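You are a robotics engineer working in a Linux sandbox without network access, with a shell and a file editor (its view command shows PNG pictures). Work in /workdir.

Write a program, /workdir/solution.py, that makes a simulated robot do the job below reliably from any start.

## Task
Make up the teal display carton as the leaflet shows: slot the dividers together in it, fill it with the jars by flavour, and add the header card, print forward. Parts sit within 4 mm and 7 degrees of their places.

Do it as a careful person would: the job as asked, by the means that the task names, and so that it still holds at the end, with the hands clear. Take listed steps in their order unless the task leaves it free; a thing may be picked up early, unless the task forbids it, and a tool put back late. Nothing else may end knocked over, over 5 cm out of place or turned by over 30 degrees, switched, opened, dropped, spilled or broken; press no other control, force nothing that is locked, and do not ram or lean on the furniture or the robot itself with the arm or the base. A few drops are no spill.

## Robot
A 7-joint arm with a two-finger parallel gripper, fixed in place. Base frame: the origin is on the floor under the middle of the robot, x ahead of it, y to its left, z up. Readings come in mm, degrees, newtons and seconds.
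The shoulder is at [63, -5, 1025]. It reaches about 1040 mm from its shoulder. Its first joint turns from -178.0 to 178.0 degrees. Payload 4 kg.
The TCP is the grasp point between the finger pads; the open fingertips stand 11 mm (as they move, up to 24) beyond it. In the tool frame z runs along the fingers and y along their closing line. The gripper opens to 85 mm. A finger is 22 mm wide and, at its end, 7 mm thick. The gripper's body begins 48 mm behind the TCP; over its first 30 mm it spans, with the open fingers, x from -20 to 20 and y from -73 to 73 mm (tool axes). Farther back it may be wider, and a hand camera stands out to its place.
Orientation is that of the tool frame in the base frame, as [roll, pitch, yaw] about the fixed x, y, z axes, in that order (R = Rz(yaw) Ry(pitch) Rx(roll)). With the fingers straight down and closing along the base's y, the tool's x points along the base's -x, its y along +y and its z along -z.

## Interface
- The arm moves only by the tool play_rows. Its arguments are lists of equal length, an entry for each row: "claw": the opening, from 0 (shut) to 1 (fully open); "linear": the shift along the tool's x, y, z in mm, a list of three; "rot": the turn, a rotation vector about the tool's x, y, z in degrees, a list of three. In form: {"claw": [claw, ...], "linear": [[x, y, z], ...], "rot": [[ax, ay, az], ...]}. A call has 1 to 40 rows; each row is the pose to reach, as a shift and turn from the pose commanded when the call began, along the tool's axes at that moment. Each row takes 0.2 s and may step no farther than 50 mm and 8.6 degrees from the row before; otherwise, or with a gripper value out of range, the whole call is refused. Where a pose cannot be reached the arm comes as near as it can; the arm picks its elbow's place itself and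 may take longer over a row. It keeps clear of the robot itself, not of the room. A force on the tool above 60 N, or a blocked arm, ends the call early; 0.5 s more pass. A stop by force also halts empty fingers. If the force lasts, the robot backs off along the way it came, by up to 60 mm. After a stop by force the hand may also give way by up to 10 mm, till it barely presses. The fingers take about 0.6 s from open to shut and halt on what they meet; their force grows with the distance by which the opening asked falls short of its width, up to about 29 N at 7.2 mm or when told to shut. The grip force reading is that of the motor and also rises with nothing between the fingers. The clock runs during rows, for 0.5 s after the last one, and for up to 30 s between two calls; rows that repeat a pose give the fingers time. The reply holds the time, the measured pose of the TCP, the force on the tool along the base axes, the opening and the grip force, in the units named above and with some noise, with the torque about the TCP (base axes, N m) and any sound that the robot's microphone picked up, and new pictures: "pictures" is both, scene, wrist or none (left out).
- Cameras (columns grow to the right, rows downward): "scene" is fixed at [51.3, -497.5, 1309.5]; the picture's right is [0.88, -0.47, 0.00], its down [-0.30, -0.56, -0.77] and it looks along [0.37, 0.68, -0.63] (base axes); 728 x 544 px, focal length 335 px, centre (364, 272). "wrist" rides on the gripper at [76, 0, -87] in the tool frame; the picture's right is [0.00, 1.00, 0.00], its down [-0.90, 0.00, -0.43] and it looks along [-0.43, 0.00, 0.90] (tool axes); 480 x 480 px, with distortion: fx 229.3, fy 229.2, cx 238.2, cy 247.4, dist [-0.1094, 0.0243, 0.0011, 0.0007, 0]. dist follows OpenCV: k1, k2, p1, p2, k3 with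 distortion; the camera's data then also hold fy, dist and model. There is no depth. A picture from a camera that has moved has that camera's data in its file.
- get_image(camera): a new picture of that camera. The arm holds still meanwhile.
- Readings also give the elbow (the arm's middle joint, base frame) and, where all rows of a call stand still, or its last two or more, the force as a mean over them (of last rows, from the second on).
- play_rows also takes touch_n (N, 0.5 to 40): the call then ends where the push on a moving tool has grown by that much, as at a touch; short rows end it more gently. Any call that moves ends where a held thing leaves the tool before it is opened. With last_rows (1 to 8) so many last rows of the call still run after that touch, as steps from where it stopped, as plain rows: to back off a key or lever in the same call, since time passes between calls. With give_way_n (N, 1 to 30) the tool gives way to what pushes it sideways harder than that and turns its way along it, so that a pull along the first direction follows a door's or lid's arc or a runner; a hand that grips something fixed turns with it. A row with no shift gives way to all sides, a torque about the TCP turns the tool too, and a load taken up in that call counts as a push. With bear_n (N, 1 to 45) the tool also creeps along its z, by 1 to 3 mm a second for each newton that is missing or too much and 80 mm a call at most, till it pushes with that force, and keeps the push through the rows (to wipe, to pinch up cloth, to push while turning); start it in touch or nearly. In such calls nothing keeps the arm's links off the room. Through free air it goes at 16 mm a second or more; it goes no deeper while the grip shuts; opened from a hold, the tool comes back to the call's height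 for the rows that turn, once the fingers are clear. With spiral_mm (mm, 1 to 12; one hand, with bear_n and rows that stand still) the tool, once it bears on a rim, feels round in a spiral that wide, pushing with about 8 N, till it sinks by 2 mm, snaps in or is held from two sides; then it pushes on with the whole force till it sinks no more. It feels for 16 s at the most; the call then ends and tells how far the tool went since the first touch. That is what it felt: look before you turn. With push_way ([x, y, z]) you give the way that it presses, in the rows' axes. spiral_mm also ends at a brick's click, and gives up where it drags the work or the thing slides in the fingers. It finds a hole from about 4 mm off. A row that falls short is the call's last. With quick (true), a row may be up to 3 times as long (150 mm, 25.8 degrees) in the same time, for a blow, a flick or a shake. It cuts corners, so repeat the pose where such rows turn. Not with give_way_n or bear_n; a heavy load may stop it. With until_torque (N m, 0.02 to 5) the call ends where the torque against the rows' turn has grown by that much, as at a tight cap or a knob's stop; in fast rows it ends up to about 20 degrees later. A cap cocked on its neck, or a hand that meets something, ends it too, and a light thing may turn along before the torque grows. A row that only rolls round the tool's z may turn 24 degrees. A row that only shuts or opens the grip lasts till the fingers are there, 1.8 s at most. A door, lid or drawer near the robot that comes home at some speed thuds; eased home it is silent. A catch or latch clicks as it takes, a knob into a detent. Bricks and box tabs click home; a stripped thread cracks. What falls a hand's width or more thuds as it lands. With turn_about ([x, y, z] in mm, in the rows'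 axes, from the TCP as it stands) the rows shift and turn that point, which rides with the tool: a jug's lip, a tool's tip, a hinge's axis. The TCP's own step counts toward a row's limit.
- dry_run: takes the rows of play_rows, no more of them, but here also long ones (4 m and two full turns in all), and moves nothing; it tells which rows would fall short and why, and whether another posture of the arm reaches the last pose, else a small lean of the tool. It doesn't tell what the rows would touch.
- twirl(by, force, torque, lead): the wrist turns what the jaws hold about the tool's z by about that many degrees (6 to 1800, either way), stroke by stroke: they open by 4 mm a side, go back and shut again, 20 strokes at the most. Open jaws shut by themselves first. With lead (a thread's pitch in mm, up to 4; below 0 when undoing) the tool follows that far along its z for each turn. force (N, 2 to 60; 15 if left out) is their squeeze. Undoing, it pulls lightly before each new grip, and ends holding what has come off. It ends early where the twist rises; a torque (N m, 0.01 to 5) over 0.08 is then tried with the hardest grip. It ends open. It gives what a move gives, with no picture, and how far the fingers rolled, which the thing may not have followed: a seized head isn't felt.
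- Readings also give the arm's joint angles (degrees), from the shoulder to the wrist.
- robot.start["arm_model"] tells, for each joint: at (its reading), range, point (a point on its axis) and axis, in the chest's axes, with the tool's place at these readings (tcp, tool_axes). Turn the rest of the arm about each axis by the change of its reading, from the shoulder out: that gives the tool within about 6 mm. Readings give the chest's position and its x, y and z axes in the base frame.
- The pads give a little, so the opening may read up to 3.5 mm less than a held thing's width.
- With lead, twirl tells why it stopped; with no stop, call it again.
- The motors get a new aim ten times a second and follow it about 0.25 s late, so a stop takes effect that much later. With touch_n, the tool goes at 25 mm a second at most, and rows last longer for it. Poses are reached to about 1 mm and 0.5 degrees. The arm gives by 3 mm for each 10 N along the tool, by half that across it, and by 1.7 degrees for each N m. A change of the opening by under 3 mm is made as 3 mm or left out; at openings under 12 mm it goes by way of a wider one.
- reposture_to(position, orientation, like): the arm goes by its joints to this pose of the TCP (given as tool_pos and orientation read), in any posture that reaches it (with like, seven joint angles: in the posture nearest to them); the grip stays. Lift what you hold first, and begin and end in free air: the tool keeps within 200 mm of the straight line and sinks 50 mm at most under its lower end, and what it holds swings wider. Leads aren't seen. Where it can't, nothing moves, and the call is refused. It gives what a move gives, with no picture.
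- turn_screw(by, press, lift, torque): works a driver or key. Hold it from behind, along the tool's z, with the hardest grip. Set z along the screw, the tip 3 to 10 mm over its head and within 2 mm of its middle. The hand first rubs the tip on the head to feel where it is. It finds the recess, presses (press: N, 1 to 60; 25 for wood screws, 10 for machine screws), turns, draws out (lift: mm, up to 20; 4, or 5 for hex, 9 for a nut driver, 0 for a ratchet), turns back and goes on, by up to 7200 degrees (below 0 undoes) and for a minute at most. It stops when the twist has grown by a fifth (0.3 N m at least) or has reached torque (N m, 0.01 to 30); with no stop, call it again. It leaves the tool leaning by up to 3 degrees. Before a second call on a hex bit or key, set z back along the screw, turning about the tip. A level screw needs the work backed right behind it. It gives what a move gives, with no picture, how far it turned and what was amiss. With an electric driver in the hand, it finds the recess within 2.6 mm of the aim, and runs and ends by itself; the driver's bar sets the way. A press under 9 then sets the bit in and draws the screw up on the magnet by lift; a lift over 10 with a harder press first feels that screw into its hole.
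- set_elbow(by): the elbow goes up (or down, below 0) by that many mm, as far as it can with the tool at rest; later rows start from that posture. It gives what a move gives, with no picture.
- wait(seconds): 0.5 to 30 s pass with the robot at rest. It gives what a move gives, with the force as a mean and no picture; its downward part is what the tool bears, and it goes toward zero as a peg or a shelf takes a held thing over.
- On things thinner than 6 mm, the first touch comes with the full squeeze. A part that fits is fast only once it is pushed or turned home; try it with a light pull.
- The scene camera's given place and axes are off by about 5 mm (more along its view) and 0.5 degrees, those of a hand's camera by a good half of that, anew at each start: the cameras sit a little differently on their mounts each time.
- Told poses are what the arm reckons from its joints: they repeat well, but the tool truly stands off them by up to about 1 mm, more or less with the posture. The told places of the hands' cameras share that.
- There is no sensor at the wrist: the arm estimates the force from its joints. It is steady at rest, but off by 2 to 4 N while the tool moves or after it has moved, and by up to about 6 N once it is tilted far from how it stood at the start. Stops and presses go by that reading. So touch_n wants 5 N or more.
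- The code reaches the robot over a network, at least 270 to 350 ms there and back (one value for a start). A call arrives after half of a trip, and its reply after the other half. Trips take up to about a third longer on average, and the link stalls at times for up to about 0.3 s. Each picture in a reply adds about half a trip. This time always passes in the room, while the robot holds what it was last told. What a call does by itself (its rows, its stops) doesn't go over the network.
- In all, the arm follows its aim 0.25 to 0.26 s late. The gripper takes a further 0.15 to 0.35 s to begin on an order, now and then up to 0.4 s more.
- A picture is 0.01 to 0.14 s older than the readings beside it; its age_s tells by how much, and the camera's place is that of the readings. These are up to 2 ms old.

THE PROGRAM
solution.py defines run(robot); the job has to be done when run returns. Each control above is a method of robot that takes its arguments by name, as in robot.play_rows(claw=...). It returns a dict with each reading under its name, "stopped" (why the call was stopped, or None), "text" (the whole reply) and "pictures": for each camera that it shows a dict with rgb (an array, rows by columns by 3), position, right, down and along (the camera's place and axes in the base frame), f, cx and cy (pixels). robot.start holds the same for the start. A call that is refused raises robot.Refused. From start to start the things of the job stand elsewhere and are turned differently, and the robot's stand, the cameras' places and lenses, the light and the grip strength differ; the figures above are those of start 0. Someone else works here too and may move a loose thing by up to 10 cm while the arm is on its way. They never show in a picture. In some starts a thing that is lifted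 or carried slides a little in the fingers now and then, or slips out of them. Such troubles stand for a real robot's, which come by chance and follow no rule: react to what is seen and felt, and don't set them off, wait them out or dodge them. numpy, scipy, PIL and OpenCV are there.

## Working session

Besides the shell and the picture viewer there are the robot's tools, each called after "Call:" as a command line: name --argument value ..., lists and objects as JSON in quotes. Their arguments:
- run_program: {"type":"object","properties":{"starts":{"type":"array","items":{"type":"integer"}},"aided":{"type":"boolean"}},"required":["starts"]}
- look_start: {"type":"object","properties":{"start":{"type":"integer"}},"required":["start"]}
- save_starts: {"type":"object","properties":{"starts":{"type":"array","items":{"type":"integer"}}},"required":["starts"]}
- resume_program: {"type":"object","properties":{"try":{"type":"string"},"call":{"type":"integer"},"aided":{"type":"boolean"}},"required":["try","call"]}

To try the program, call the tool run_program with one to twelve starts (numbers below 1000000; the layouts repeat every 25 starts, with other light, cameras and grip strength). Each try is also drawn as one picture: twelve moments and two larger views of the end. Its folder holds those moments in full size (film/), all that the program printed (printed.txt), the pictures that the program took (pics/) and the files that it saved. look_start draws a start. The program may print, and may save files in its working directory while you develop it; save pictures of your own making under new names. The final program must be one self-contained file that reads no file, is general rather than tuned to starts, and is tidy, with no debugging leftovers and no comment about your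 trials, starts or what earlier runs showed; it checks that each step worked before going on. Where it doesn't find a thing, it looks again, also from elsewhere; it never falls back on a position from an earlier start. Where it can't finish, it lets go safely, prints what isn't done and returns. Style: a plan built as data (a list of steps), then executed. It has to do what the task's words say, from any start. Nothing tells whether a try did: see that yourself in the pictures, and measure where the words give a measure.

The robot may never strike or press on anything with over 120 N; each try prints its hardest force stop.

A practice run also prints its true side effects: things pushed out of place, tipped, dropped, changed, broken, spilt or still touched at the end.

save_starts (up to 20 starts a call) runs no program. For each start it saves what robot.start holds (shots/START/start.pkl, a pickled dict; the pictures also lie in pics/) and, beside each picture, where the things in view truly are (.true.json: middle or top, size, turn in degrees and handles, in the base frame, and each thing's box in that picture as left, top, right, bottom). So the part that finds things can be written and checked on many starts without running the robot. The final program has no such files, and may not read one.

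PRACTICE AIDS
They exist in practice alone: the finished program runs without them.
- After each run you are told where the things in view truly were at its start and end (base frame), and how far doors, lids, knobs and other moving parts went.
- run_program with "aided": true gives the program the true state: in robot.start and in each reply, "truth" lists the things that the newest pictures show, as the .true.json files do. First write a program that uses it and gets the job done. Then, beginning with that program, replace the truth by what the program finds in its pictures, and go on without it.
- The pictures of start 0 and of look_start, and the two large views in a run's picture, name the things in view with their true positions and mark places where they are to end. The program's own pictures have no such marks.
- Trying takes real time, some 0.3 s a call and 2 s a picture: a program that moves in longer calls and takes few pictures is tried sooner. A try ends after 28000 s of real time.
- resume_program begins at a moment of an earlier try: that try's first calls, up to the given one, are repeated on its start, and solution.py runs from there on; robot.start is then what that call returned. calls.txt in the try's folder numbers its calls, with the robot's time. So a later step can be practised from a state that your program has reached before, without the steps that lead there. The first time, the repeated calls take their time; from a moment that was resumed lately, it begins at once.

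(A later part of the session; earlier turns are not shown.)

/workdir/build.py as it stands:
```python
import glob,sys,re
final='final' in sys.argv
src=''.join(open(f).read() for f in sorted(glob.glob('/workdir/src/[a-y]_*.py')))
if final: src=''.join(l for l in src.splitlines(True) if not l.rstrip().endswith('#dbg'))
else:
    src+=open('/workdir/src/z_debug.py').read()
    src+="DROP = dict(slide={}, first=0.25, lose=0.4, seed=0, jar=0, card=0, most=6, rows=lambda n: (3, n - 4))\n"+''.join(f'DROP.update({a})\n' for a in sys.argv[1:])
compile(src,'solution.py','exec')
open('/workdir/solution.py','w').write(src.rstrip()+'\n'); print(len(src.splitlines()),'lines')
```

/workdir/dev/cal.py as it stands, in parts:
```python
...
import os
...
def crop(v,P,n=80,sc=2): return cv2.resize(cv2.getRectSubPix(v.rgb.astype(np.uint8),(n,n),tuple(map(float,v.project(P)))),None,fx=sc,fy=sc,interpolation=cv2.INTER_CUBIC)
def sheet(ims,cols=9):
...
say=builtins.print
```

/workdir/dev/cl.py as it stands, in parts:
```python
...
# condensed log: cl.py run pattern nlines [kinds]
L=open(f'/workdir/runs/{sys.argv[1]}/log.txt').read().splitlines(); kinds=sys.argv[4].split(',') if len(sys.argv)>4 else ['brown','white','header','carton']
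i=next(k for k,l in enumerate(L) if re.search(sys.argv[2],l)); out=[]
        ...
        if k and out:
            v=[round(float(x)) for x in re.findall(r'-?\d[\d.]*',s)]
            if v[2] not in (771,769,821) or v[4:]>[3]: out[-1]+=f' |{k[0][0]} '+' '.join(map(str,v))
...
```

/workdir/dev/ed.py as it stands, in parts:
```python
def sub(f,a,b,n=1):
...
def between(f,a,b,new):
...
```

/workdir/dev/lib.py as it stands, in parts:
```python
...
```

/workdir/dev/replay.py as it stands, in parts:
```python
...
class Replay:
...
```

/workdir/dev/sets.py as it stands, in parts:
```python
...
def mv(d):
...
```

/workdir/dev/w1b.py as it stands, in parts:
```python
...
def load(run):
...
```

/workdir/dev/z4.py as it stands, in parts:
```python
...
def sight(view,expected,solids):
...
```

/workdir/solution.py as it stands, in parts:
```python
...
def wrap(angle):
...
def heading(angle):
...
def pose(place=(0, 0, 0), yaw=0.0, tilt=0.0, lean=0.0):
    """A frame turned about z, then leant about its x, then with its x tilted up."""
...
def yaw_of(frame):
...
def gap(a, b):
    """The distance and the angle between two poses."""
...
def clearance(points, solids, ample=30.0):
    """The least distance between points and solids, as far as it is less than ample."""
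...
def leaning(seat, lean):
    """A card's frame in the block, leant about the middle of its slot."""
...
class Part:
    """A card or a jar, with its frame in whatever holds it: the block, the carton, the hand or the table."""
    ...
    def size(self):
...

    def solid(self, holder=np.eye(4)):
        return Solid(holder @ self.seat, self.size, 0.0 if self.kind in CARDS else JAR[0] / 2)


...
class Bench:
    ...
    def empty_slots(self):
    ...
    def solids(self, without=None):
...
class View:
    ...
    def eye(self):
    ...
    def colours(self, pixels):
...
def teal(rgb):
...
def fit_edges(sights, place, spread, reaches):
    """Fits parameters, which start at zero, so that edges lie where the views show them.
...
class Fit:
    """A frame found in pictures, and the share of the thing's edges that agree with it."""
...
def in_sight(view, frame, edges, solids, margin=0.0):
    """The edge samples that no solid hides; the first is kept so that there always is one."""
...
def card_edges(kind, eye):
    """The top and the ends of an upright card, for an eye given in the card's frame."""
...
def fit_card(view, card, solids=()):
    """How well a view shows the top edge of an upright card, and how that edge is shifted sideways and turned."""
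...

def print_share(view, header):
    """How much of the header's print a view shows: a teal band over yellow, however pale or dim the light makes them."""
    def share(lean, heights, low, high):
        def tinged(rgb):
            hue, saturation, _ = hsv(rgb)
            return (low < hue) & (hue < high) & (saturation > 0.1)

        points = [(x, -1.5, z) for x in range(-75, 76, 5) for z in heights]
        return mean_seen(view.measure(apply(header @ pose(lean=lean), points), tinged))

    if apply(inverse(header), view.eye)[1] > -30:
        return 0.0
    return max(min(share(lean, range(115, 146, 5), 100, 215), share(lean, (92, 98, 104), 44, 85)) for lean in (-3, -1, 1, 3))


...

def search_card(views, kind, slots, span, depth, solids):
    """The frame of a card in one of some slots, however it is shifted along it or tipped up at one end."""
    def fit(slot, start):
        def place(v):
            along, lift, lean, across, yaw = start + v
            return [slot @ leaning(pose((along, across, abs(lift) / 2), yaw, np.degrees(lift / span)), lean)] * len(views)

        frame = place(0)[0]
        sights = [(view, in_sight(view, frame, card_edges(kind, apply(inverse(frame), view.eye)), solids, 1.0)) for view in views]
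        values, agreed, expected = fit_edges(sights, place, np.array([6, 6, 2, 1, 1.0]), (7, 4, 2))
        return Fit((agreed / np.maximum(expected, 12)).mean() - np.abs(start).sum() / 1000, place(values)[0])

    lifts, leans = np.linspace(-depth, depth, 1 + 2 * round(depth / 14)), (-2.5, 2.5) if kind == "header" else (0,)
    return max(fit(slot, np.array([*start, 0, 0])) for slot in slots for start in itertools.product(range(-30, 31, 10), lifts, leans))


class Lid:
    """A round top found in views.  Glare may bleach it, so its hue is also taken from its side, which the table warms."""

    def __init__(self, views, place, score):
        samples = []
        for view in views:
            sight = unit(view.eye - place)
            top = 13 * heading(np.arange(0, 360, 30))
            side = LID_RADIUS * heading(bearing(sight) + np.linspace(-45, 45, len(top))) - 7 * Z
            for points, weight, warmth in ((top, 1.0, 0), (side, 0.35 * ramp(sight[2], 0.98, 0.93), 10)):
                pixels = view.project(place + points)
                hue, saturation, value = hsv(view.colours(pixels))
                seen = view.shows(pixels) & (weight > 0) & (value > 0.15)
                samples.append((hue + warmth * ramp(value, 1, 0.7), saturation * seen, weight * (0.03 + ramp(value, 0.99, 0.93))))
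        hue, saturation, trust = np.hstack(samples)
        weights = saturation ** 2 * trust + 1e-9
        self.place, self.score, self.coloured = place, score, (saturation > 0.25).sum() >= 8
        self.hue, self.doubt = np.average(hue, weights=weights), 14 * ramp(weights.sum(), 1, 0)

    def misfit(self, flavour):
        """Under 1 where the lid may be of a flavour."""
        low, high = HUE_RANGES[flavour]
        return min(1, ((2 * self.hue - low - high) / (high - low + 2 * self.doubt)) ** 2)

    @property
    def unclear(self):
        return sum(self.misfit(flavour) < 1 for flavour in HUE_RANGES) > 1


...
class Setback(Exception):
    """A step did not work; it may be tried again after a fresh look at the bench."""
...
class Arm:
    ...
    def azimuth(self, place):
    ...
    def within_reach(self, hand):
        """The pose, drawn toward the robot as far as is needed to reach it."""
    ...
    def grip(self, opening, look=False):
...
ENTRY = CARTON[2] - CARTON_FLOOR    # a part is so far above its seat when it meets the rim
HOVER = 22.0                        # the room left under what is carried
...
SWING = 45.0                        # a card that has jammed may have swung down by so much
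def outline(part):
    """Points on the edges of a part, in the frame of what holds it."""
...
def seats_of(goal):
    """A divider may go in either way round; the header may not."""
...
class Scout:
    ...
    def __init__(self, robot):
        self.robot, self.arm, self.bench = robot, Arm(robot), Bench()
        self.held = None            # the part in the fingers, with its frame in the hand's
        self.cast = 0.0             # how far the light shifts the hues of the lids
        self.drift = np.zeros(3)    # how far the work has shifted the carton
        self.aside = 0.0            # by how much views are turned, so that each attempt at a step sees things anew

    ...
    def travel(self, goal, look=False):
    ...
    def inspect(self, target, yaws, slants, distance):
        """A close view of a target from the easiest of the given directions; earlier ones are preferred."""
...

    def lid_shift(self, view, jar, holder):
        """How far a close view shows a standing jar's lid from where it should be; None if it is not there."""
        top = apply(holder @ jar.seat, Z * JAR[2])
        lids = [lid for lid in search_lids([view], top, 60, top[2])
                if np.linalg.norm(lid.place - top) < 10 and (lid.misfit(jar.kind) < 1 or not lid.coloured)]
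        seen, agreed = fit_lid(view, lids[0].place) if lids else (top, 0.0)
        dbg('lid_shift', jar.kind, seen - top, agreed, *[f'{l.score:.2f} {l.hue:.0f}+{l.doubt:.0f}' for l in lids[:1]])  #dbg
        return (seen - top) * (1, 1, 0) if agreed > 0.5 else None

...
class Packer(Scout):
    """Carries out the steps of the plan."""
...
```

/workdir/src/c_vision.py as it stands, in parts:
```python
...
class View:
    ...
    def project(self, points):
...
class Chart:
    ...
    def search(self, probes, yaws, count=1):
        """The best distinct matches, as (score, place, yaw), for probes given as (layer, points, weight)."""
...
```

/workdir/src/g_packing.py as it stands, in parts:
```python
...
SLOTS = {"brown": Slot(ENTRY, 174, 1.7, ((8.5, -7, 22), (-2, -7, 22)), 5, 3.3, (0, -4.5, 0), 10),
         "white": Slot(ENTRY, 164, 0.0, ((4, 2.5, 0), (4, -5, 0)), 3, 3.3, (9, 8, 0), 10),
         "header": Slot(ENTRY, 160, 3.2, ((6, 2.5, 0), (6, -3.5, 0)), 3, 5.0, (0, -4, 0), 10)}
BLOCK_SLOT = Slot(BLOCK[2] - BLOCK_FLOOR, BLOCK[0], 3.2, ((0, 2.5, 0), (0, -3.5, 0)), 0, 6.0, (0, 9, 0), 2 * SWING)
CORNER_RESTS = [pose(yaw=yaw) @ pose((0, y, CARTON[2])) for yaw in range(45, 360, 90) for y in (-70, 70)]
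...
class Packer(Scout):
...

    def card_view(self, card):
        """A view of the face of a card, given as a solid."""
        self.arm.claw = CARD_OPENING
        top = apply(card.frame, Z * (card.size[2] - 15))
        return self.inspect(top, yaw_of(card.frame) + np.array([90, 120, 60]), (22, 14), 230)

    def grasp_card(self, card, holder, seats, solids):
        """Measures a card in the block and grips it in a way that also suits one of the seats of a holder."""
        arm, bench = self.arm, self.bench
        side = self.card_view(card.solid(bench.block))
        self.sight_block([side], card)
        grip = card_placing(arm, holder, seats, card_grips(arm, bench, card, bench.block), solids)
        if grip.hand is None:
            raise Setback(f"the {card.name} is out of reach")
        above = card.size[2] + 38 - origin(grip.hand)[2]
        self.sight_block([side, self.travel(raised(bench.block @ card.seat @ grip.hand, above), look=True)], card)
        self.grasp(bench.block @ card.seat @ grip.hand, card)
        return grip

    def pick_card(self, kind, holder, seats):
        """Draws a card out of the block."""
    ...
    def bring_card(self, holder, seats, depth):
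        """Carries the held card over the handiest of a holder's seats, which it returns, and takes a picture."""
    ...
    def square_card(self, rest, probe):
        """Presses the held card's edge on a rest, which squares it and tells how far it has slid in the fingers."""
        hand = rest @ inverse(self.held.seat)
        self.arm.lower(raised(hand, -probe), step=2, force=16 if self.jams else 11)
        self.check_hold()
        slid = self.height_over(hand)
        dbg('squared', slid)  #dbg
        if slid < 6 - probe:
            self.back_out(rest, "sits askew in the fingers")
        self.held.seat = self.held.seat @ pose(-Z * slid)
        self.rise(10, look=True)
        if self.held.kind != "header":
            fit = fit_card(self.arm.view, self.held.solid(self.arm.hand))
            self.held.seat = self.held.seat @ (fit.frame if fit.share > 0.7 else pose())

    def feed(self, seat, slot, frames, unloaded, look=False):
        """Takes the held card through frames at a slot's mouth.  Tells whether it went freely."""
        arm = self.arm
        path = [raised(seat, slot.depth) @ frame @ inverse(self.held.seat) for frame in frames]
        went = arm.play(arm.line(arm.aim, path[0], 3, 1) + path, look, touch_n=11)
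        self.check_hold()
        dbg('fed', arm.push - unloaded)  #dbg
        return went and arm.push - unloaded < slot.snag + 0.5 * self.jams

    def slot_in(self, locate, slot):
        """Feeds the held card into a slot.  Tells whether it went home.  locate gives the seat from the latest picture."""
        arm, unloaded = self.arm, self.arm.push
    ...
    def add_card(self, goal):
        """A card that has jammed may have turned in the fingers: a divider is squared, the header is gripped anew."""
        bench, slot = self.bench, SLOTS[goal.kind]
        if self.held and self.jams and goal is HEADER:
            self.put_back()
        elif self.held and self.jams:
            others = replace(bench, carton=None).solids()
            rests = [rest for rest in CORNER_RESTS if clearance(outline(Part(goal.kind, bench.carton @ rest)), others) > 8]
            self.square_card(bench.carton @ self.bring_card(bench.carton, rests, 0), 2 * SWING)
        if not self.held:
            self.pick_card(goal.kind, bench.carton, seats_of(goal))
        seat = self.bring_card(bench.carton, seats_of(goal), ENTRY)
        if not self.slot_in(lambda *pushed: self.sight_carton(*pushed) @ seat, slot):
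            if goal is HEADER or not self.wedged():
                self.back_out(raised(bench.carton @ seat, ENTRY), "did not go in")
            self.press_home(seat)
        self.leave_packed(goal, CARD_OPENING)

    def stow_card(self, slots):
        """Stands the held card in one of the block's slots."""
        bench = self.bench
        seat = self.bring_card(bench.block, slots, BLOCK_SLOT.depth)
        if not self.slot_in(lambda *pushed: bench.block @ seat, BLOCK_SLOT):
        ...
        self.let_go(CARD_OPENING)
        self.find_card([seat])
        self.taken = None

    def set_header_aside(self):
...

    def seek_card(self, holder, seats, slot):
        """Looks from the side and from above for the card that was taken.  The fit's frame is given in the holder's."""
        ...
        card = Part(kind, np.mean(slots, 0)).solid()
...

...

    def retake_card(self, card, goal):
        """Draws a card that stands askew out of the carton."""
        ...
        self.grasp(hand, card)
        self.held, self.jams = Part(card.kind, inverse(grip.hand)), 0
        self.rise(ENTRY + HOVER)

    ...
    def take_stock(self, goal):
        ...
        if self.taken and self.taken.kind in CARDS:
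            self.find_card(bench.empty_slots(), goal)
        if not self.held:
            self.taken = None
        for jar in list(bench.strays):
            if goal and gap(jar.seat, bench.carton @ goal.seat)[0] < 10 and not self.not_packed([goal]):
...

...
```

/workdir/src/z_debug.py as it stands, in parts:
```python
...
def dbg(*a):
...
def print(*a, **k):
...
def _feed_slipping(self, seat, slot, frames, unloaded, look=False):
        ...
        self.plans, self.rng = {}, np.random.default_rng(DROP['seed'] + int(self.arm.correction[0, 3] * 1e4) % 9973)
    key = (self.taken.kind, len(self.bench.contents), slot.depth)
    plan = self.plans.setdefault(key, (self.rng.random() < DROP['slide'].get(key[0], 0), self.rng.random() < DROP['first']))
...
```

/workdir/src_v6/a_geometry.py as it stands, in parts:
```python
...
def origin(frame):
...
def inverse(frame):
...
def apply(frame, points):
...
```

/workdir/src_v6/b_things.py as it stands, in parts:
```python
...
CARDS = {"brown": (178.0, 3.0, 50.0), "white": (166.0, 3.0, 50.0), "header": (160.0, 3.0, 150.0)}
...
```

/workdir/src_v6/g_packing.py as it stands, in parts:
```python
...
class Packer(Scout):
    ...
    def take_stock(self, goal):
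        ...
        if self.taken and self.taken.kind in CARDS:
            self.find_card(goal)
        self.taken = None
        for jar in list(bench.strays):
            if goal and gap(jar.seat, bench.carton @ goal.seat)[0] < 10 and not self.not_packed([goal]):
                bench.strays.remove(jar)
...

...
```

```bash
cd /workdir && cat > dev/rel.py <<'EOF'
# rel.py run: events, with the true pose of the held card relative to the program's belief
import sys,re,numpy as np
L=[l.strip() for l in open(f'/workdir/runs/{sys.argv[1]}/log.txt')]; N=int(sys.argv[2]); start=sys.argv[3] if len(sys.argv)>3 else 'INJECT'
i0=next((k for k,l in enumerate(L) if re.search(start,l)),len(L)); T=[]; out=[]
num=lambda s:[float(x) for x in re.findall(r'-?\d[\d.]*',s)]
def rel(v):
    if not T: return '?'
    t=min(T[-40:][::-1],key=lambda t:np.linalg.norm(np.subtract(t[:3],v[:3]))//35); a=np.radians(v[3]); d=np.subtract(t[:3],v[:3])
    return f'true-belief along {d[0]*np.cos(a)+d[1]*np.sin(a):.0f} across {d[1]*np.cos(a)-d[0]*np.sin(a):.0f} z {d[2]:.0f} yaw {(t[3]-v[3]+90)%180-90:.0f} tilt {t[4]:.0f}'
for k,l in enumerate(L):
    if l.startswith('TRUE') and ('strip' in l or 'header' in l): T.append(num(l))
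    if k<i0: continue
    if l.startswith('HELD') and l.split()[1] in('brown','white','header'): out.append('HELD '+rel(num(l)))
    elif l.startswith('seek_card'): out.append(l[:l.index('>')+1]+' '+(rel(num(l)[7:]) if num(l)[0]>0.3 else ''))
    elif l.startswith(('squared','fed','along','slot_in','wedged','proud','grasp brown','grasp white','grasp header','end')) and out: out[-1]+=' | '+l
    elif l.startswith(('INJECT','PRINT')): out.append(re.sub(r'PRINT Could not [^:]*','!',l)[:90])
print('\n'.join(out[:N]))
EOF
for s in 3 4 6 7 8 9; do echo == $s; python3 dev/rel.py 039_start$s $([ $s = 7 ] && echo 60 || echo 9); done
```

```text
== 3
INJECT ('brown', 0, 50.0) second 86 180 lose
!: the brown card has slipped out of the fingers
seek_card 0.33 <-25.8 -82.6 6.3|-0.1 0.3 3.1> true-belief along 28 across 2 z -0 yaw 1 tilt 0
seek_card 0.85 <-2.6 24.5 27.9|-0.3 -15.8 -0.2> true-belief along -5 across -0 z 1 yaw 0 tilt 17 | grasp brown card 2.90
HELD true-belief along -4 across -1 z -3 yaw 0 tilt 0 | squared -4.96
!: the brown card sits askew in the fingers
HELD true-belief along -7 across -1 z 43 yaw -0 tilt 4 | squared -39.16
HELD true-belief along -6 across -2 z 3 yaw 0 tilt 4 | squared -9.10
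!: the brown card sits askew in the fingers
== 4
INJECT ('brown', 0, 50.0) first 57 78 lose
!: the brown card has slipped out of the fingers
seek_card 0.21 <22.2 -81.7 6.1|-0.1 0.1 -1.6> 
seek_card 0.19 <7.8 24.6 12.0|0.3 5.3 -0.7> 
!: the brown card has fallen where it cannot be picked up
seek_card 0.22 <25.8 -81.7 6.2|0.0 0.2 -1.5> 
seek_card 0.19 <-4.1 24.7 4.6|-0.4 -0.4 -0.6> 
!: the brown card has fallen where it cannot be picked up
seek_card 0.21 <22.5 -81.6 6.2|-0.0 0.2 -2.0> 
== 6
INJECT ('brown', 0, 50.0) second 0 180
!: the brown card has slipped out of the fingers
seek_card 0.27 <-29.2 -82.4 6.4|-0.2 -0.4 2.1> 
seek_card 0.99 <10.0 24.5 4.4|0.0 0.3 0.1> true-belief along -10 across 0 z -0 yaw 0 tilt 0 | grasp brown card 2.90
HELD true-belief along -10 across 0 z -1 yaw 0 tilt 0 | squared -6.21
!: the brown card sits askew in the fingers
HELD true-belief along -10 across -0 z 45 yaw -0 tilt 4 | squared -45.21
HELD true-belief along -10 across -0 z 0 yaw 0 tilt 1 | squared -6.50
!: the brown card sits askew in the fingers
== 7
INJECT ('brown', 1, 50.0) second 80 180 lose
!: the brown card has slipped out of the fingers
seek_card 0.30 <10.4 -82.0 8.1|0.3 -2.4 -0.2> 
seek_card 0.95 <-2.4 -32.5 5.4|-0.2 0.9 0.2> true-belief along 2 across -0 z -2 yaw -0 tilt 0 | grasp white card 2.90 | grasp white card 2.90
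HELD true-belief along 1 across -0 z -1 yaw -0 tilt 0 | squared 0.10 | fed 1.30
INJECT ('white', 2, 50.0) first 12 15 lose
!: the white card has slipped out of the fingers
seek_card 0.32 <29.6 -82.9 13.5|-1.2 -8.6 3.2> true-belief along -26 across 60 z 25 yaw 14 tilt 0
seek_card 0.56 <-27.8 -12.7 22.5|90.0 -12.9 2.5> true-belief along 4 across -0 z 4 yaw 0 tilt 4
!: the white card has fallen where it cannot be picked up
seek_card 0.32 <11.6 -40.4 14.1|0.5 -9.3 -2.8> true-belief along -7 across 15 z 24 yaw 12 tilt 0
seek_card 0.61 <-27.9 -12.8 21.7|90.1 -12.4 2.9> true-belief along 4 across -1 z 5 yaw 0 tilt 4 | grasp white card 2.90
HELD true-belief along 2 across 0 z 5 yaw 0 tilt 9 | squared -4.65
!: the white card sits askew in the fingers
HELD true-belief along 3 across 1 z 51 yaw -0 tilt 4 | squared -52.95
HELD true-belief along 2 across -0 z -1 yaw -0 tilt 1 | squared -0.20 | fed -1.70 | along -3.12 | fed -0.60 | slot_in short white 3.00 | grasp header card 2.90
HELD true-belief along -1 across 1 z -0 yaw -0 tilt 0 | squared -0.29 | fed -0.40 | along -0.05 | fed 3.50
INJECT ('header', 3, 16.0) second 66 180 lose
!: the header card has slipped out of the fingers
seek_card 0.43 <8.0 -81.8 10.2|-0.1 -4.8 -0.4> true-belief along 41 across 46 z 2 yaw 44 tilt 1
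!: the header card has fallen where it cannot be picked up
seek_card 0.98 <0.6 -40.5 6.1|-0.2 0.1 0.1> true-belief along -1 across -0 z -1 yaw -0 tilt 0 | grasp white card 2.90
HELD true-belief along 1 across -0 z -0 yaw -0 tilt 0 | squared -0.30 | fed -1.30 | along -1.68 | fed -1.90 | slot_in short white -0.10 | grasp header card 2.90
HELD true-belief along -0 across 0 z -1 yaw 0 tilt 0 | squared 0.16 | fed 0.90 | along -1.60 | fed 2.60
INJECT ('header', 13, 50.0) second 74 180 lose
!: the header card has slipped out of the fingers
seek_card 0.42 <27.6 -40.6 13.7|-0.5 -8.9 2.4> true-belief along -41 across 2 z 25 yaw 0 tilt 1
seek_card 0.60 <14.0 85.6 5.9|-0.2 1.4 -3.1> true-belief along -18 across 1 z 28 yaw 0 tilt 7
!: the header card has fallen where it cannot be picked up
seek_card 0.37 <29.6 -0.4 14.7|-0.5 -9.9 -0.8> true-belief along -44 across -42 z 25 yaw -0 tilt 1
seek_card 0.60 <5.5 85.8 13.5|-0.6 6.8 -0.1> true-belief along -3 across 1 z 21 yaw 1 tilt 7 | grasp header card 3.20
HELD true-belief along -0 across -0 z 22 yaw 0 tilt 1 | squared -10.55
!: the header card sits askew in the fingers
HELD true-belief along -0 across -0 z 57 yaw -0 tilt 2 | squared -58.05 | fed 0.10 | along 0.11 | fed 3.90
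INJECT ('header', 13, 16.0) second 46 180 lose | fed 1.40 | slot_in short header 38.70
!: the header card did not go in
HELD true-belief along 3 across 0 z 5 yaw -0 tilt 4 | squared -6.00 | fed 8.10 | slot_in short header 18.30
!: the header card did not go in
HELD true-belief along -2 across -1 z 35 yaw 1 tilt 5 | squared -46.80 | fed -0.30 | along -0.09 | fed 0.50 | slot_in short header 0.50
seek_card 0.99 <10.5 -82.2 6.0|0.1 -0.0 -0.1> true-belief along -1 across 0 z -1 yaw -1 tilt 0 | grasp header card 2.90
HELD true-belief along -0 across 0 z -2 yaw -0 tilt 0 | squared -0.50 | fed 1.00 | along -2.25 | fed -0.50 | slot_in short header 1.80
PRINT The display is made up.
== 8
INJECT ('brown', 0, 50.0) second 3 180 | fed 10.50 | slot_in short brown 46.80 | wedged 0.91 0.40 9.93
!: the brown card did not go in
HELD true-belief along 3 across -0 z 23 yaw -0 tilt 17 | squared -24.00
HELD true-belief along -3 across -0 z 0 yaw -0 tilt 1 | squared -1.00 | fed 0.30 | along 2.26 | slot_in short brown 48.20 | wedged 1.00 1.00 0.21
!: the brown card did not go in
HELD true-belief along 1 across 6 z -24 yaw -2 tilt 1 | squared -44.30
HELD true-belief along -3 across -0 z -0 yaw -0 tilt 1 | squared -2.40 | fed 1.70 | along 4.10 | slot_in short brown 49.20 | wedged 0.92 0.92 0.13
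!: the brown card did not go in
HELD true-belief along 6 across -8 z -22 yaw 0 tilt 1 | squared -43.00
== 9
INJECT ('brown', 0, 50.0) second 70 180 | fed 6.30 | slot_in short brown 45.60 | wedged 0.83 0.33 14.39
!: the brown card did not go in
HELD true-belief along 2 across -1 z 23 yaw 0 tilt 16 | squared -25.00
HELD true-belief along -4 across -0 z -0 yaw 0 tilt 1 | squared -3.40 | fed 2.90 | slot_in short brown 52.40 | wedged 0.94 0.59 6.93
!: the brown card did not go in
HELD true-belief along 9 across -0 z -24 yaw 1 tilt 1 | squared -40.00
HELD true-belief along -6 across -1 z 3 yaw 0 tilt 3 | squared -8.00
!: the brown card sits askew in the fingers
HELD true-belief along -4 across 0 z -23 yaw -0 tilt 3 | squared -47.70
```

```bash
cd /workdir/dev && cat > h1.py <<'EOF'
# collect held-card views after squaring, with the true card
import sys,glob,pickle,types,re,cv2,numpy as np
from replay import Replay, Done
out=[]
for d in sorted(sum((glob.glob('/workdir/runs/'+a) for a in sys.argv[2:]),[])):
    run=d.split('/')[-1]
    m=types.ModuleType('sol'); sys.modules['sol']=m
    exec(compile(open(d+'/solution.py').read(),'sol','exec'),m.__dict__); m.print=lambda *a:None
    old=m.Packer.square_card
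    def pack(v): return dict(v.__dict__,rgb=cv2.imencode('.png',v.rgb.astype(np.uint8))[1])
    def sq(s,*a,**k):
        old(s,*a,**k); out.append(('held',run,s.robot.n,s.held.kind,pack(s.arm.view),s.arm.hand,s.held.seat,s.arm.reply.get('truth')))
    m.Packer.square_card=sq
    if hasattr(m,'search_card'):
        box=[]; oi=m.Packer.__init__
        def init(s,r): box.append(s); oi(s,r)
        m.Packer.__init__=init
        sc=m.search_card
        def sc2(views,kind,slots,*a):
            f=sc(views,kind,slots,*a); s=box[0]
            out.append(('seek',run,s.robot.n,kind,[pack(v) for v in views],slots,[x.__dict__ for x in s.bench.solids()],s.bench.carton,s.arm.reply.get('truth'))); return f
        m.search_card=sc2
    try: m.run(Replay(run))
    except Done: pass
pickle.dump(out,open(sys.argv[1],'wb')); print(len(out))
EOF
mkdir -p sets2; (timeout 560 python3 h1.py sets2/039.pkl '039_*' &  timeout 560 python3 h1.py sets2/037.pkl '037_start?' '037_start1?' '037_start6*'; wait) 2>&1 | tail
```

```text
38
101
```

```bash
cd /workdir/dev && cat > h2.py <<'EOF'
exec(open('/workdir/dev/sets.py').read())
def things(t):
    t=t or []
    return t.get('things',[]) if isinstance(t,dict) else t
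def load2(name): return [c for f in sorted(glob.glob('/workdir/dev/sets2/*.pkl')) for c in pickle.load(open(f,'rb')) if c[0]==name]
EOF
cat > h3.py <<'EOF'
exec(open('/workdir/dev/h2.py').read())
C=load2('held'); ims=[]; vis={}
for _,run,n,kind,v,hand,seat,t in C:
    v=mv(v); L,_,H=CARDS[kind]; fr=hand@seat
    s=np.sign(apply(inverse(fr),v.eye)[0]-apply(inverse(fr),origin(hand))[0]); s=np.sign(seat[0,0])
    P=apply(fr,(s*L/2,0,H)); p=v.project(P); vis.setdefault(kind,[]).append(int(p[1]))
    if len(ims)<40 and (run.startswith('039') or n%4==0): ims.append(crop(v,P,110,1))
for k in vis: say(k,sorted(vis[k]))
sheet(ims,10)
EOF
python3 h3.py
```

```text
brown [85, 92, 94, 94, 94, 94, 95, 95, 96, 96, 96, 96, 97, 97, 97, 97, 98, 98, 98, 99, 100, 100, 100, 100, 101, 101, 101, 102, 102, 103, 103, 103, 103, 104, 104, 104, 104, 104, 104, 104, 104, 105, 105, 105, 105, 105, 105, 105, 105, 105, 105, 106, 106, 106, 106, 106, 106, 106, 107, 107, 107, 107, 107, 107, 107, 107, 108, 108, 108, 108, 108, 109, 109, 110, 110, 111, 112]
white [107, 108, 112, 112, 113, 113, 121, 121, 122, 123, 124, 126]
header [104, 116, 118, 125, 129, 129, 131, 132, 133, 137, 137, 139, 148, 151]
```

View /tmp/m.png

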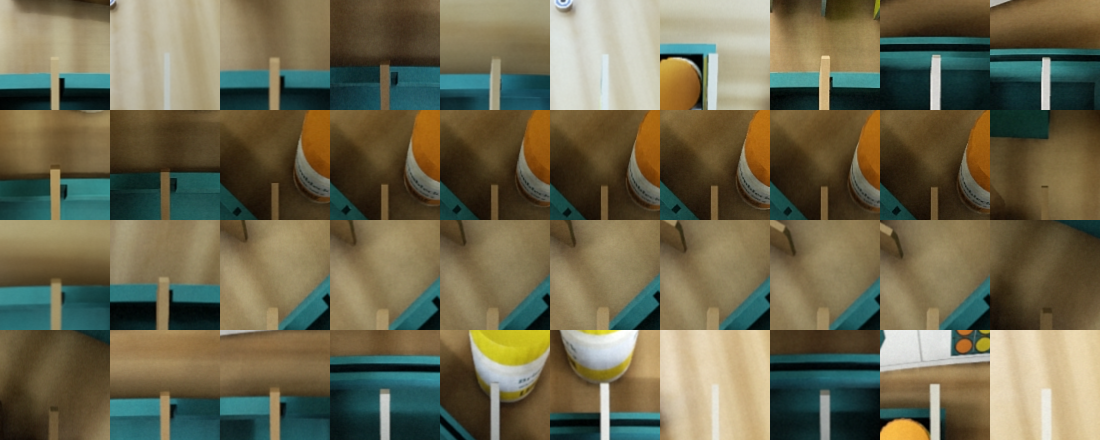

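```bash
cd /workdir/dev && cat > e3.py <<'EOF'
from ed import *
between('c','def search_card(','class Lid:','''def search_card(views, kind, planes, shifts, span, depth, solids):
    """The frame of a card that stands in one of some planes, with two places, a span apart, each raised by up to depth."""
    def fit(plane, *start):
        def place(v):
            along, left, right, lean, across, yaw = v + (*start, 0, 0)
            frame = pose((along, across, (left + right) / 2), yaw, np.degrees((right - left) / span))
            return [plane @ leaning(frame, lean)] * len(views)

        guess = place(np.zeros(6))[0]
        sights = [(view, in_sight(view, guess, card_edges(kind, apply(inverse(guess), view.eye)), solids, 2.0)) for view in views]
        values, agreed, expected = fit_edges(sights, place, np.array([4, 6, 6, 2, 1, 1.0]), (7, 4, 2))
        return Fit((agreed / np.maximum(expected, 16)).mean() - np.abs(start).sum() / 1000, place(values)[0])

    heights, leans = np.linspace(0, depth, 1 + round(depth / 14)), (-2.5, 2.5) if kind == "header" else (0,)
    return max(itertools.starmap(fit, itertools.product(planes, shifts, heights, heights, leans)))


''')
sub('c','def print_share(','''def card_shift(view, card):
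    """How far a held divider is shifted along itself, from where its top edge ends in front of teal."""
    length, _, top = card.size
    side, shifts = np.sign(apply(inverse(card.frame), view.eye)[0]), np.arange(-24, 24, 0.25)
    left, middle, right = (view.colours(view.project(apply(card.frame, [(side * (length / 2 + x), y, top) for x in shifts])))[:, 0]
                           for y in (-4, 0, 4))
    ridge = middle - np.maximum(left, right)
    return side * shifts[np.argmax(np.cumsum(ridge - 0.3 * ridge[:20].mean()))]


def print_share(''')
sub('b','''    def solid(self, holder=np.eye(4)):
''','''    def lies_along(self, seat):
        """Whether a card's lower edge lies along that of a seat."""
        return np.abs(apply(inverse(seat) @ self.seat, np.outer((-0.5, 0.5), X * self.size[0]))[:, 1:]).max() < 4

    def solid(self, holder=np.eye(4)):
''')
sub('f','''        self.cast = 0.0 ''','''        self.last_held = None       # its frame when it was last felt there
        self.cast = 0.0 ''')
sub('f','''        arm = self.arm
        if self.held and (arm.opening < max(self.held.size[1] - 10, 1.0) or "left the tool" in str(arm.reply["stopped"])):
''','''        arm = self.arm
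        if not self.held:
            return
        self.last_held = arm.hand @ self.held.seat
        if arm.opening < max(self.held.size[1] - 10, 1.0) or "left the tool" in str(arm.reply["stopped"]):
''')
between('g','    def seek_card(','    def retake_card(','''    def seek_card(self, holder, seat, slot, shifts):
        """Looks from the side and from above for a card in its seat or right under where it was held."""
        kind, held = self.taken.kind, inverse(holder @ seat) @ self.last_held
        under = Part(kind, seat @ pose(origin(held) * (1, 1, 0), wrap(2 * yaw_of(held)) / 2)).solid(holder)
        top = apply(under.frame, Z * under.size[2])
        views = [self.card_view(under, (33, 22)), self.inspect(top, self.arm.azimuth(top) + np.array([0, 45, -45]), [0], 260)]
        fit = search_card(views, kind, [holder @ seat, under.frame], shifts, slot.span, slot.depth, self.bench.solids())
        dbg('seek_card', fit.share, inverse(holder) @ fit.frame, fit.frame @ pose(Z * under.size[2] / 2))  #dbg
        if fit.share < 0.55:
            raise Setback(f"the {self.taken.name} has fallen where it cannot be picked up")
        return Part(kind, inverse(holder) @ fit.frame)

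    def find_card(self, goal=None):
        """Finds a card that has left the fingers.  One that stands askew in the carton is taken up again."""
        bench = self.bench
        if goal and gap(self.last_held, bench.carton)[0] < gap(self.last_held, bench.block)[0]:
            card = self.seek_card(bench.carton, goal.seat, SLOTS[goal.kind], [0])
            if not card.lies_along(goal.seat):
                self.retake_card(card, goal)
                return
            bench.contents.append(goal)
        else:
            seat = min(bench.empty_slots(), key=lambda slot: gap(self.last_held, bench.block @ slot)[0])
            card = self.seek_card(bench.block, seat, BLOCK_SLOT, range(-30, 31, 10))
            bench.stock.append(replace(card, seat=seat @ pose(X * card.middle[0])) if card.lies_along(seat) else card)
        self.taken = None

''')
sub('g','''        self.held, self.jams = Part(card.kind, inverse(grip.hand)), 0
''','''        self.held = Part(card.kind, inverse(grip.hand))
        self.jams += 1
''')
sub('g','''        self.find_card([seat])
        self.taken = None
''','''        self.find_card()
''')
sub('g','''            self.find_card(bench.empty_slots(), goal)
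        if not self.held:
            self.taken = None
''','''            self.find_card(goal)
            return
        self.taken = None
''')
sub('g','def card_view(self, card):','def card_view(self, card, slants):')
sub('g','np.array([90, 120, 60]), (22, 14), 230)','np.array([90, 120, 60]), slants, 230)')
sub('g','self.card_view(card.solid(bench.block))','self.card_view(card.solid(bench.block), (22, 14))')
sub('g','''        if self.held.kind != "header":
            fit = fit_card(self.arm.view, self.held.solid(self.arm.hand))
            self.held.seat = self.held.seat @ (fit.frame if fit.share > 0.7 else pose())
''','''        if self.held.kind != "header":
            self.sight_divider()

    def measure_divider(self, goal):
        """Finds out afresh how a divider sits in the fingers: by touch across a corner of the carton, then by sight."""
        arm, bench = self.arm, self.bench
        others = replace(bench, carton=None).solids()
        rests = [rest for rest in CORNER_RESTS if clearance(outline(Part(goal.kind, bench.carton @ rest)), others) > 8]
        self.square_card(bench.carton @ self.bring_card(bench.carton, rests, 0), 2 * SWING)
        self.bring_card(bench.carton, seats_of(goal), ENTRY)
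        view = self.travel(arm.within_reach(pose(Z * HOVER - 45 * heading(yaw_of(arm.aim))) @ arm.aim), look=True)
        if self.sight_divider():
            dbg('end', card_shift(view, self.held.solid(arm.hand)))  #dbg
            self.held.seat = self.held.seat @ pose(X * card_shift(view, self.held.solid(arm.hand)))
''')
sub('f','''    def lid_shift(self''','''    def sight_divider(self):
        """Brings the line of the held divider up to date from the latest picture.  Tells whether that shows it."""
        fit = fit_card(self.arm.view, self.held.solid(self.arm.hand))
        if fit.share > 0.7:
            self.held.seat = self.held.seat @ fit.frame
        return fit.share > 0.5

    def lid_shift(self''')
between('g','''            others = replace(bench, carton=None).solids()
            rests''','        if not self.held:\n            self.pick_card(goal','''            self.measure_divider(goal)
''')
sub('g','a divider is squared, the header','a divider is measured, the header')
EOF
python3 e3.py && cd .. && python3 build.py "slide=dict(brown=0.6,white=0.4,header=0.9),first=0.15" && sed -i "s/key = (self.taken.kind, len(self.bench.contents), slot.depth)/key = (self.taken.kind, len(self.bench.contents))/" src/z_debug.py && python3 build.py "slide=dict(brown=0.6,white=0.4,header=0.9),first=0.15" && python3 -m pyflakes solution.py 2>&1 | head; sed -n '/def add_card/,/def set_header/p' src/g_packing.py
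```

```text
2032 lines
2032 lines
python3.13: No module named pyflakes
    def add_card(self, goal):
        """A card that has jammed may have turned in the fingers: a divider is measured, the header is gripped anew."""
        bench, slot = self.bench, SLOTS[goal.kind]
        if self.held and self.jams and goal is HEADER:
            self.put_back()
        elif self.held and self.jams:
            self.measure_divider(goal)
        if not self.held:
            self.pick_card(goal.kind, bench.carton, seats_of(goal))
        seat = self.bring_card(bench.carton, seats_of(goal), ENTRY)
        if not self.slot_in(lambda *pushed: self.sight_carton(*pushed) @ seat, slot):
            if goal is HEADER or not self.wedged():
                self.back_out(raised(bench.carton @ seat, ENTRY), "did not go in")
            self.press_home(seat)
        self.leave_packed(goal, CARD_OPENING)

    def stow_card(self, slots):
        """Stands the held card in one of the block's slots."""
        bench = self.bench
        seat = self.bring_card(bench.block, slots, BLOCK_SLOT.depth)
        if not self.slot_in(lambda *pushed: bench.block @ seat, BLOCK_SLOT):
            self.back_out(raised(bench.block @ seat, BLOCK_SLOT.depth), "did not go in")
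        self.let_go(CARD_OPENING)
        self.find_card()

    def set_header_aside(self):
```

Call:
run_program --starts '[3,4,6,8,9]' --aided true

```text
start 3: the program ran to its end; ended at 1044 s after 245 calls; force stops 0; side effects: none; picture: runs/040_start3/film.png
truly, at the start (base frame, mm): display carton middle [673.0, -199.0, 767.0], turned -93.0 degrees; brown divider strip middle [583.0, 28.0, 771.0], turned -89.0 degrees; white divider strip middle [665.0, 29.0, 771.0], turned -89.0 degrees; brown divider strip middle [624.0, 28.0, 771.0], turned -89.0 degrees; white divider strip middle [706.0, 29.0, 771.0], turned -89.0 degrees; header card middle [745.0, 29.0, 821.0], turned -89.0 degrees; orange trial jar middle [637.0, 195.0, 782.0], turned 75.0 degrees; orange trial jar middle [507.0, -191.0, 782.0], turned -83.0 degrees; orange trial jar middle [670.0, -366.0, 782.0], turned 82.0 degrees; lemon trial jar middle [516.0, -113.0, 782.0], turned 24.0 degrees; lemon trial jar middle [583.0, -348.0, 782.0], turned -112.0 degrees; lemon trial jar middle [812.0, -363.0, 782.0], turned 58.0 degrees; guava trial jar middle [501.0, -12.0, 782.0], turned 5.0 degrees; guava trial jar middle [498.0, -282.0, 782.0], turned 74.0 degrees; guava trial jar middle [506.0, -365.0, 782.0], turned 79.0 degrees
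truly, at the end (base frame, mm): display carton middle [670.0, -201.0, 767.0], turned -95.0 degrees; brown divider strip middle [695.0, -202.0, 769.0], turned 85.0 degrees; white divider strip middle [669.0, -171.0, 769.0], turned 175.0 degrees; brown divider strip middle [637.0, -197.0, 769.0], turned 85.0 degrees; white divider strip middle [663.0, -228.0, 769.0], turned 175.0 degrees; header card middle [755.0, -209.0, 819.0], turned -95.0 degrees; orange trial jar middle [727.0, -149.0, 786.0], turned 36.0 degrees; orange trial jar middle [615.0, -138.0, 786.0], turned -43.0 degrees; orange trial jar middle [673.0, -144.0, 786.0], turned 115.0 degrees; lemon trial jar middle [669.0, -197.0, 786.0], turned 30.0 degrees; lemon trial jar middle [722.0, -206.0, 786.0], turned -169.0 degrees; lemon trial jar middle [610.0, -194.0, 786.0], turned 128.0 degrees; guava trial jar middle [604.0, -251.0, 786.0], turned -7.0 degrees; guava trial jar middle [662.0, -257.0, 786.0], turned 124.0 degrees; guava trial jar middle [718.0, -263.0, 786.0], turned 91.0 degrees; slotted block middle [667.0, 29.0, 751.0], turned -89.0 degrees
Could not slot in the back brown divider: the brown card did not go in
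Could not slot in the back brown divider: the brown card sits askew in the fingers
Could not set the header aside to make room for the hand: the header card did not go in
Could not add the header card, print forward: the header card has slipped out of the fingers
The display is made up.

start 4: the program ran to its end; ended at 1230 s after 271 calls; force stops 0; side effects: none; picture: runs/040_start4/film.png
truly, at the start (base frame, mm): display carton middle [613.0, -155.0, 767.0], turned 137.0 degrees; brown divider strip middle [732.0, 22.0, 771.0], turned -129.0 degrees; white divider strip middle [796.0, -29.0, 771.0], turned -129.0 degrees; brown divider strip middle [764.0, -4.0, 771.0], turned -129.0 degrees; white divider strip middle [828.0, -55.0, 771.0], turned -129.0 degrees; header card middle [858.0, -79.0, 821.0], turned -129.0 degrees; orange trial jar middle [680.0, 127.0, 782.0], turned 172.0 degrees; orange trial jar middle [502.0, -64.0, 782.0], turned 118.0 degrees; orange trial jar middle [438.0, -302.0, 782.0], turned -36.0 degrees; lemon trial jar middle [534.0, 27.0, 782.0], turned -34.0 degrees; lemon trial jar middle [399.0, -230.0, 782.0], turned 135.0 degrees; lemon trial jar middle [540.0, -383.0, 782.0], turned 117.0 degrees; guava trial jar middle [608.0, 86.0, 782.0], turned -52.0 degrees; guava trial jar middle [398.0, -102.0, 782.0], turned 3.0 degrees; guava trial jar middle [342.0, -177.0, 782.0], turned -93.0 degrees
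truly, at the end (base frame, mm): display carton middle [625.0, -160.0, 767.0], turned 135.0 degrees; brown divider strip middle [608.0, -178.0, 769.0], turned 135.0 degrees; white divider strip middle [648.0, -177.0, 769.0], turned -135.0 degrees; brown divider strip middle [648.0, -137.0, 769.0], turned 135.0 degrees; white divider strip middle [608.0, -138.0, 769.0], turned -135.0 degrees; header card middle [565.0, -221.0, 819.0], turned 135.0 degrees; orange trial jar middle [629.0, -237.0, 786.0], turned 140.0 degrees; orange trial jar middle [709.0, -156.0, 786.0], turned -174.0 degrees; orange trial jar middle [668.0, -197.0, 786.0], turned -29.0 degrees; lemon trial jar middle [628.0, -156.0, 786.0], turned -84.0 degrees; lemon trial jar middle [669.0, -118.0, 786.0], turned 145.0 degrees; lemon trial jar middle [589.0, -197.0, 786.0], turned 134.0 degrees; guava trial jar middle [547.0, -156.0, 786.0], turned -93.0 degrees; guava trial jar middle [588.0, -116.0, 786.0], turned -146.0 degrees; guava trial jar middle [628.0, -76.0, 786.0], turned 127.0 degrees; drink mix display leaflet middle [787.0, -403.0, 873.0], turned -130.0 degrees
Could not set the header aside to make room for the hand: the header card did not go in
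Could not set the header aside to make room for the hand: the header card did not go in
Could not set the header aside to make room for the hand: the header card did not go in
Could not put the guava jar in the back row: the guava jar is not where it was
Could not add the header card, print forward: the header card has slipped out of the fingers
The display is made up.

start 6: the program ran to its end; ended at 151 s after 50 calls; force stops 0; side effects: none; picture: runs/040_start6/film.png
truly, at the start (base frame, mm): display carton middle [607.0, -184.0, 767.0], turned 56.0 degrees; brown divider strip middle [700.0, 26.0, 771.0], turned -107.0 degrees; white divider strip middle [779.0, 3.0, 771.0], turned -107.0 degrees; brown divider strip middle [740.0, 14.0, 771.0], turned -107.0 degrees; white divider strip middle [818.0, -9.0, 771.0], turned -107.0 degrees; header card middle [856.0, -20.0, 821.0], turned -107.0 degrees; orange trial jar middle [707.0, 184.0, 782.0], turned 41.0 degrees; orange trial jar middle [466.0, -27.0, 782.0], turned -58.0 degrees; orange trial jar middle [422.0, -274.0, 782.0], turned 173.0 degrees; lemon trial jar middle [514.0, 38.0, 782.0], turned -142.0 degrees; lemon trial jar middle [295.0, -220.0, 782.0], turned 66.0 degrees; lemon trial jar middle [504.0, -349.0, 782.0], turned -147.0 degrees; guava trial jar middle [592.0, 104.0, 782.0], turned 103.0 degrees; guava trial jar middle [437.0, -119.0, 782.0], turned -57.0 degrees; guava trial jar middle [336.0, -153.0, 782.0], turned -35.0 degrees; slotted block middle [782.0, 2.0, 751.0], turned -107.0 degrees
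truly, at the end (base frame, mm): display carton middle [609.0, -180.0, 767.0], turned 56.0 degrees; brown divider strip middle [587.0, -168.0, 793.0], turned -123.0 degrees; white divider strip middle [779.0, 3.0, 771.0], turned -106.0 degrees; brown divider strip middle [740.0, 14.0, 771.0], turned -106.0 degrees; white divider strip middle [819.0, -9.0, 771.0], turned -106.0 degrees; header card middle [856.0, -20.0, 821.0], turned -106.0 degrees; orange trial jar middle [707.0, 184.0, 782.0], turned 41.0 degrees; orange trial jar middle [466.0, -27.0, 782.0], turned -58.0 degrees; orange trial jar middle [422.0, -274.0, 782.0], turned 173.0 degrees; lemon trial jar middle [514.0, 38.0, 782.0], turned -142.0 degrees; lemon trial jar middle [295.0, -220.0, 782.0], turned 66.0 degrees; lemon trial jar middle [504.0, -349.0, 782.0], turned -147.0 degrees; guava trial jar middle [592.0, 104.0, 782.0], turned 103.0 degrees; guava trial jar middle [437.0, -119.0, 782.0], turned -57.0 degrees; guava trial jar middle [336.0, -153.0, 782.0], turned -35.0 degrees; slotted block middle [782.0, 2.0, 751.0], turned -106.0 degrees
Could not slot in the back brown divider: the brown card has slipped out of the fingers
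Could not slot in the back brown divider: the hand did not get where it should
Could not slot in the back brown divider: the hand did not get clear of the bench
Could not slot in the back brown divider: the hand did not get clear of the bench
Could not slot in the back brown divider: the hand did not get clear of the bench
Could not slot in the back brown divider: the hand did not get clear of the bench
Could not slot in the back brown divider: the hand did not get clear of the bench
Could not slot in the back brown divider: the hand did not get clear of the bench
Could not slot in the back brown divider: the hand did not get clear of the bench
Not done: slot in the back brown divider; slot in the front brown divider; bring the header within reach; slot in the left white divider; set the header aside to make room for the hand; slot in the right white divider; put the orange jar in the back row; put the lemon jar in the back row; put the guava jar in the back row; put the orange jar in the middle row; put the lemon jar in the middle row; put the guava jar in the middle row; put the orange jar in the front row; put the lemon jar in the front row; put the guava jar in the front row; check the jars; bring the header's slot within reach; add the header card, print forward; put the carton back; check the display

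start 8: the program ran to its end; ended at 1038 s after 243 calls; force stops 0; side effects: none; picture: runs/040_start8/film.png
truly, at the start (base frame, mm): display carton middle [446.0, 536.0, 767.0], turned -33.0 degrees; brown divider strip middle [204.0, 643.0, 771.0], turned -56.0 degrees; white divider strip middle [272.0, 688.0, 771.0], turned -56.0 degrees; brown divider strip middle [238.0, 665.0, 771.0], turned -56.0 degrees; white divider strip middle [306.0, 711.0, 771.0], turned -56.0 degrees; header card middle [339.0, 732.0, 821.0], turned -56.0 degrees; orange trial jar middle [69.0, 676.0, 782.0], turned -24.0 degrees; orange trial jar middle [290.0, 380.0, 782.0], turned 30.0 degrees; orange trial jar middle [565.0, 356.0, 782.0], turned 45.0 degrees; lemon trial jar middle [222.0, 432.0, 782.0], turned 43.0 degrees; lemon trial jar middle [483.0, 311.0, 782.0], turned 13.0 degrees; lemon trial jar middle [621.0, 444.0, 782.0], turned -5.0 degrees; guava trial jar middle [162.0, 562.0, 782.0], turned 25.0 degrees; guava trial jar middle [385.0, 291.0, 782.0], turned 51.0 degrees; guava trial jar middle [440.0, 210.0, 782.0], turned 157.0 degrees; slotted block middle [274.0, 690.0, 751.0], turned -56.0 degrees
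truly, at the end (base frame, mm): display carton middle [446.0, 529.0, 767.0], turned -31.0 degrees; brown divider strip middle [459.0, 551.0, 769.0], turned 149.0 degrees; white divider strip middle [419.0, 541.0, 769.0], turned -122.0 degrees; brown divider strip middle [428.0, 502.0, 769.0], turned 149.0 degrees; white divider strip middle [468.0, 511.0, 769.0], turned -121.0 degrees; header card middle [490.0, 602.0, 819.0], turned -31.0 degrees; orange trial jar middle [426.0, 605.0, 786.0], turned -55.0 degrees; orange trial jar middle [364.0, 504.0, 786.0], turned -22.0 degrees; orange trial jar middle [396.0, 555.0, 786.0], turned 64.0 degrees; lemon trial jar middle [414.0, 476.0, 786.0], turned 126.0 degrees; lemon trial jar middle [443.0, 529.0, 786.0], turned 58.0 degrees; lemon trial jar middle [476.0, 575.0, 786.0], turned -40.0 degrees; guava trial jar middle [524.0, 546.0, 786.0], turned -79.0 degrees; guava trial jar middle [494.0, 496.0, 786.0], turned 92.0 degrees; guava trial jar middle [463.0, 446.0, 786.0], turned -69.0 degrees; drink mix display leaflet middle [618.0, 718.0, 873.0], turned -49.0 degrees
Could not slot in the front brown divider: the brown card did not go in
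Could not set the header aside to make room for the hand: the header card did not go in
Could not put the guava jar in the middle row: the guava jar is not where it was
Could not add the header card, print forward: the header card has slipped out of the fingers
The display is made up.

start 9: the program ran to its end; ended at 1141 s after 258 calls; force stops 0; side effects: none; picture: runs/040_start9/film.png
truly, at the start (base frame, mm): display carton middle [614.0, -152.0, 767.0], turned -138.0 degrees; brown divider strip middle [692.0, 67.0, 771.0], turned -119.0 degrees; white divider strip middle [764.0, 28.0, 771.0], turned -119.0 degrees; brown divider strip middle [728.0, 47.0, 771.0], turned -119.0 degrees; white divider strip middle [800.0, 8.0, 771.0], turned -119.0 degrees; header card middle [834.0, -11.0, 821.0], turned -119.0 degrees; orange trial jar middle [692.0, 183.0, 782.0], turned -4.0 degrees; orange trial jar middle [454.0, -30.0, 782.0], turned 35.0 degrees; orange trial jar middle [493.0, -309.0, 782.0], turned 42.0 degrees; lemon trial jar middle [551.0, -5.0, 782.0], turned -29.0 degrees; lemon trial jar middle [391.0, -238.0, 782.0], turned 145.0 degrees; lemon trial jar middle [661.0, -325.0, 782.0], turned -137.0 degrees; guava trial jar middle [586.0, 70.0, 782.0], turned -36.0 degrees; guava trial jar middle [370.0, -123.0, 782.0], turned 20.0 degrees; guava trial jar middle [314.0, -196.0, 782.0], turned 155.0 degrees; slotted block middle [767.0, 26.0, 751.0], turned -119.0 degrees
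truly, at the end (base frame, mm): display carton middle [633.0, -140.0, 767.0], turned -137.0 degrees; brown divider strip middle [649.0, -157.0, 769.0], turned -137.0 degrees; white divider strip middle [650.0, -117.0, 769.0], turned 133.0 degrees; brown divider strip middle [610.0, -115.0, 769.0], turned -137.0 degrees; white divider strip middle [608.0, -155.0, 769.0], turned 133.0 degrees; header card middle [691.0, -204.0, 819.0], turned -137.0 degrees; orange trial jar middle [711.0, -140.0, 786.0], turned -34.0 degrees; orange trial jar middle [633.0, -56.0, 786.0], turned -35.0 degrees; orange trial jar middle [672.0, -98.0, 786.0], turned 82.0 degrees; lemon trial jar middle [630.0, -137.0, 786.0], turned 9.0 degrees; lemon trial jar middle [592.0, -95.0, 786.0], turned -118.0 degrees; lemon trial jar middle [669.0, -179.0, 786.0], turned -101.0 degrees; guava trial jar middle [627.0, -217.0, 786.0], turned -21.0 degrees; guava trial jar middle [588.0, -177.0, 786.0], turned -42.0 degrees; guava trial jar middle [549.0, -133.0, 786.0], turned 102.0 degrees; drink mix display leaflet middle [863.0, -335.0, 873.0], turned -135.0 degrees
Could not slot in the back brown divider: the brown card has slipped out of the fingers
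Could not set the header aside to make room for the hand: the header card did not go in
Could not add the header card, print forward: the header card did not go in
Could not add the header card, print forward: the header card has slipped out of the fingers
The display is made up.
```

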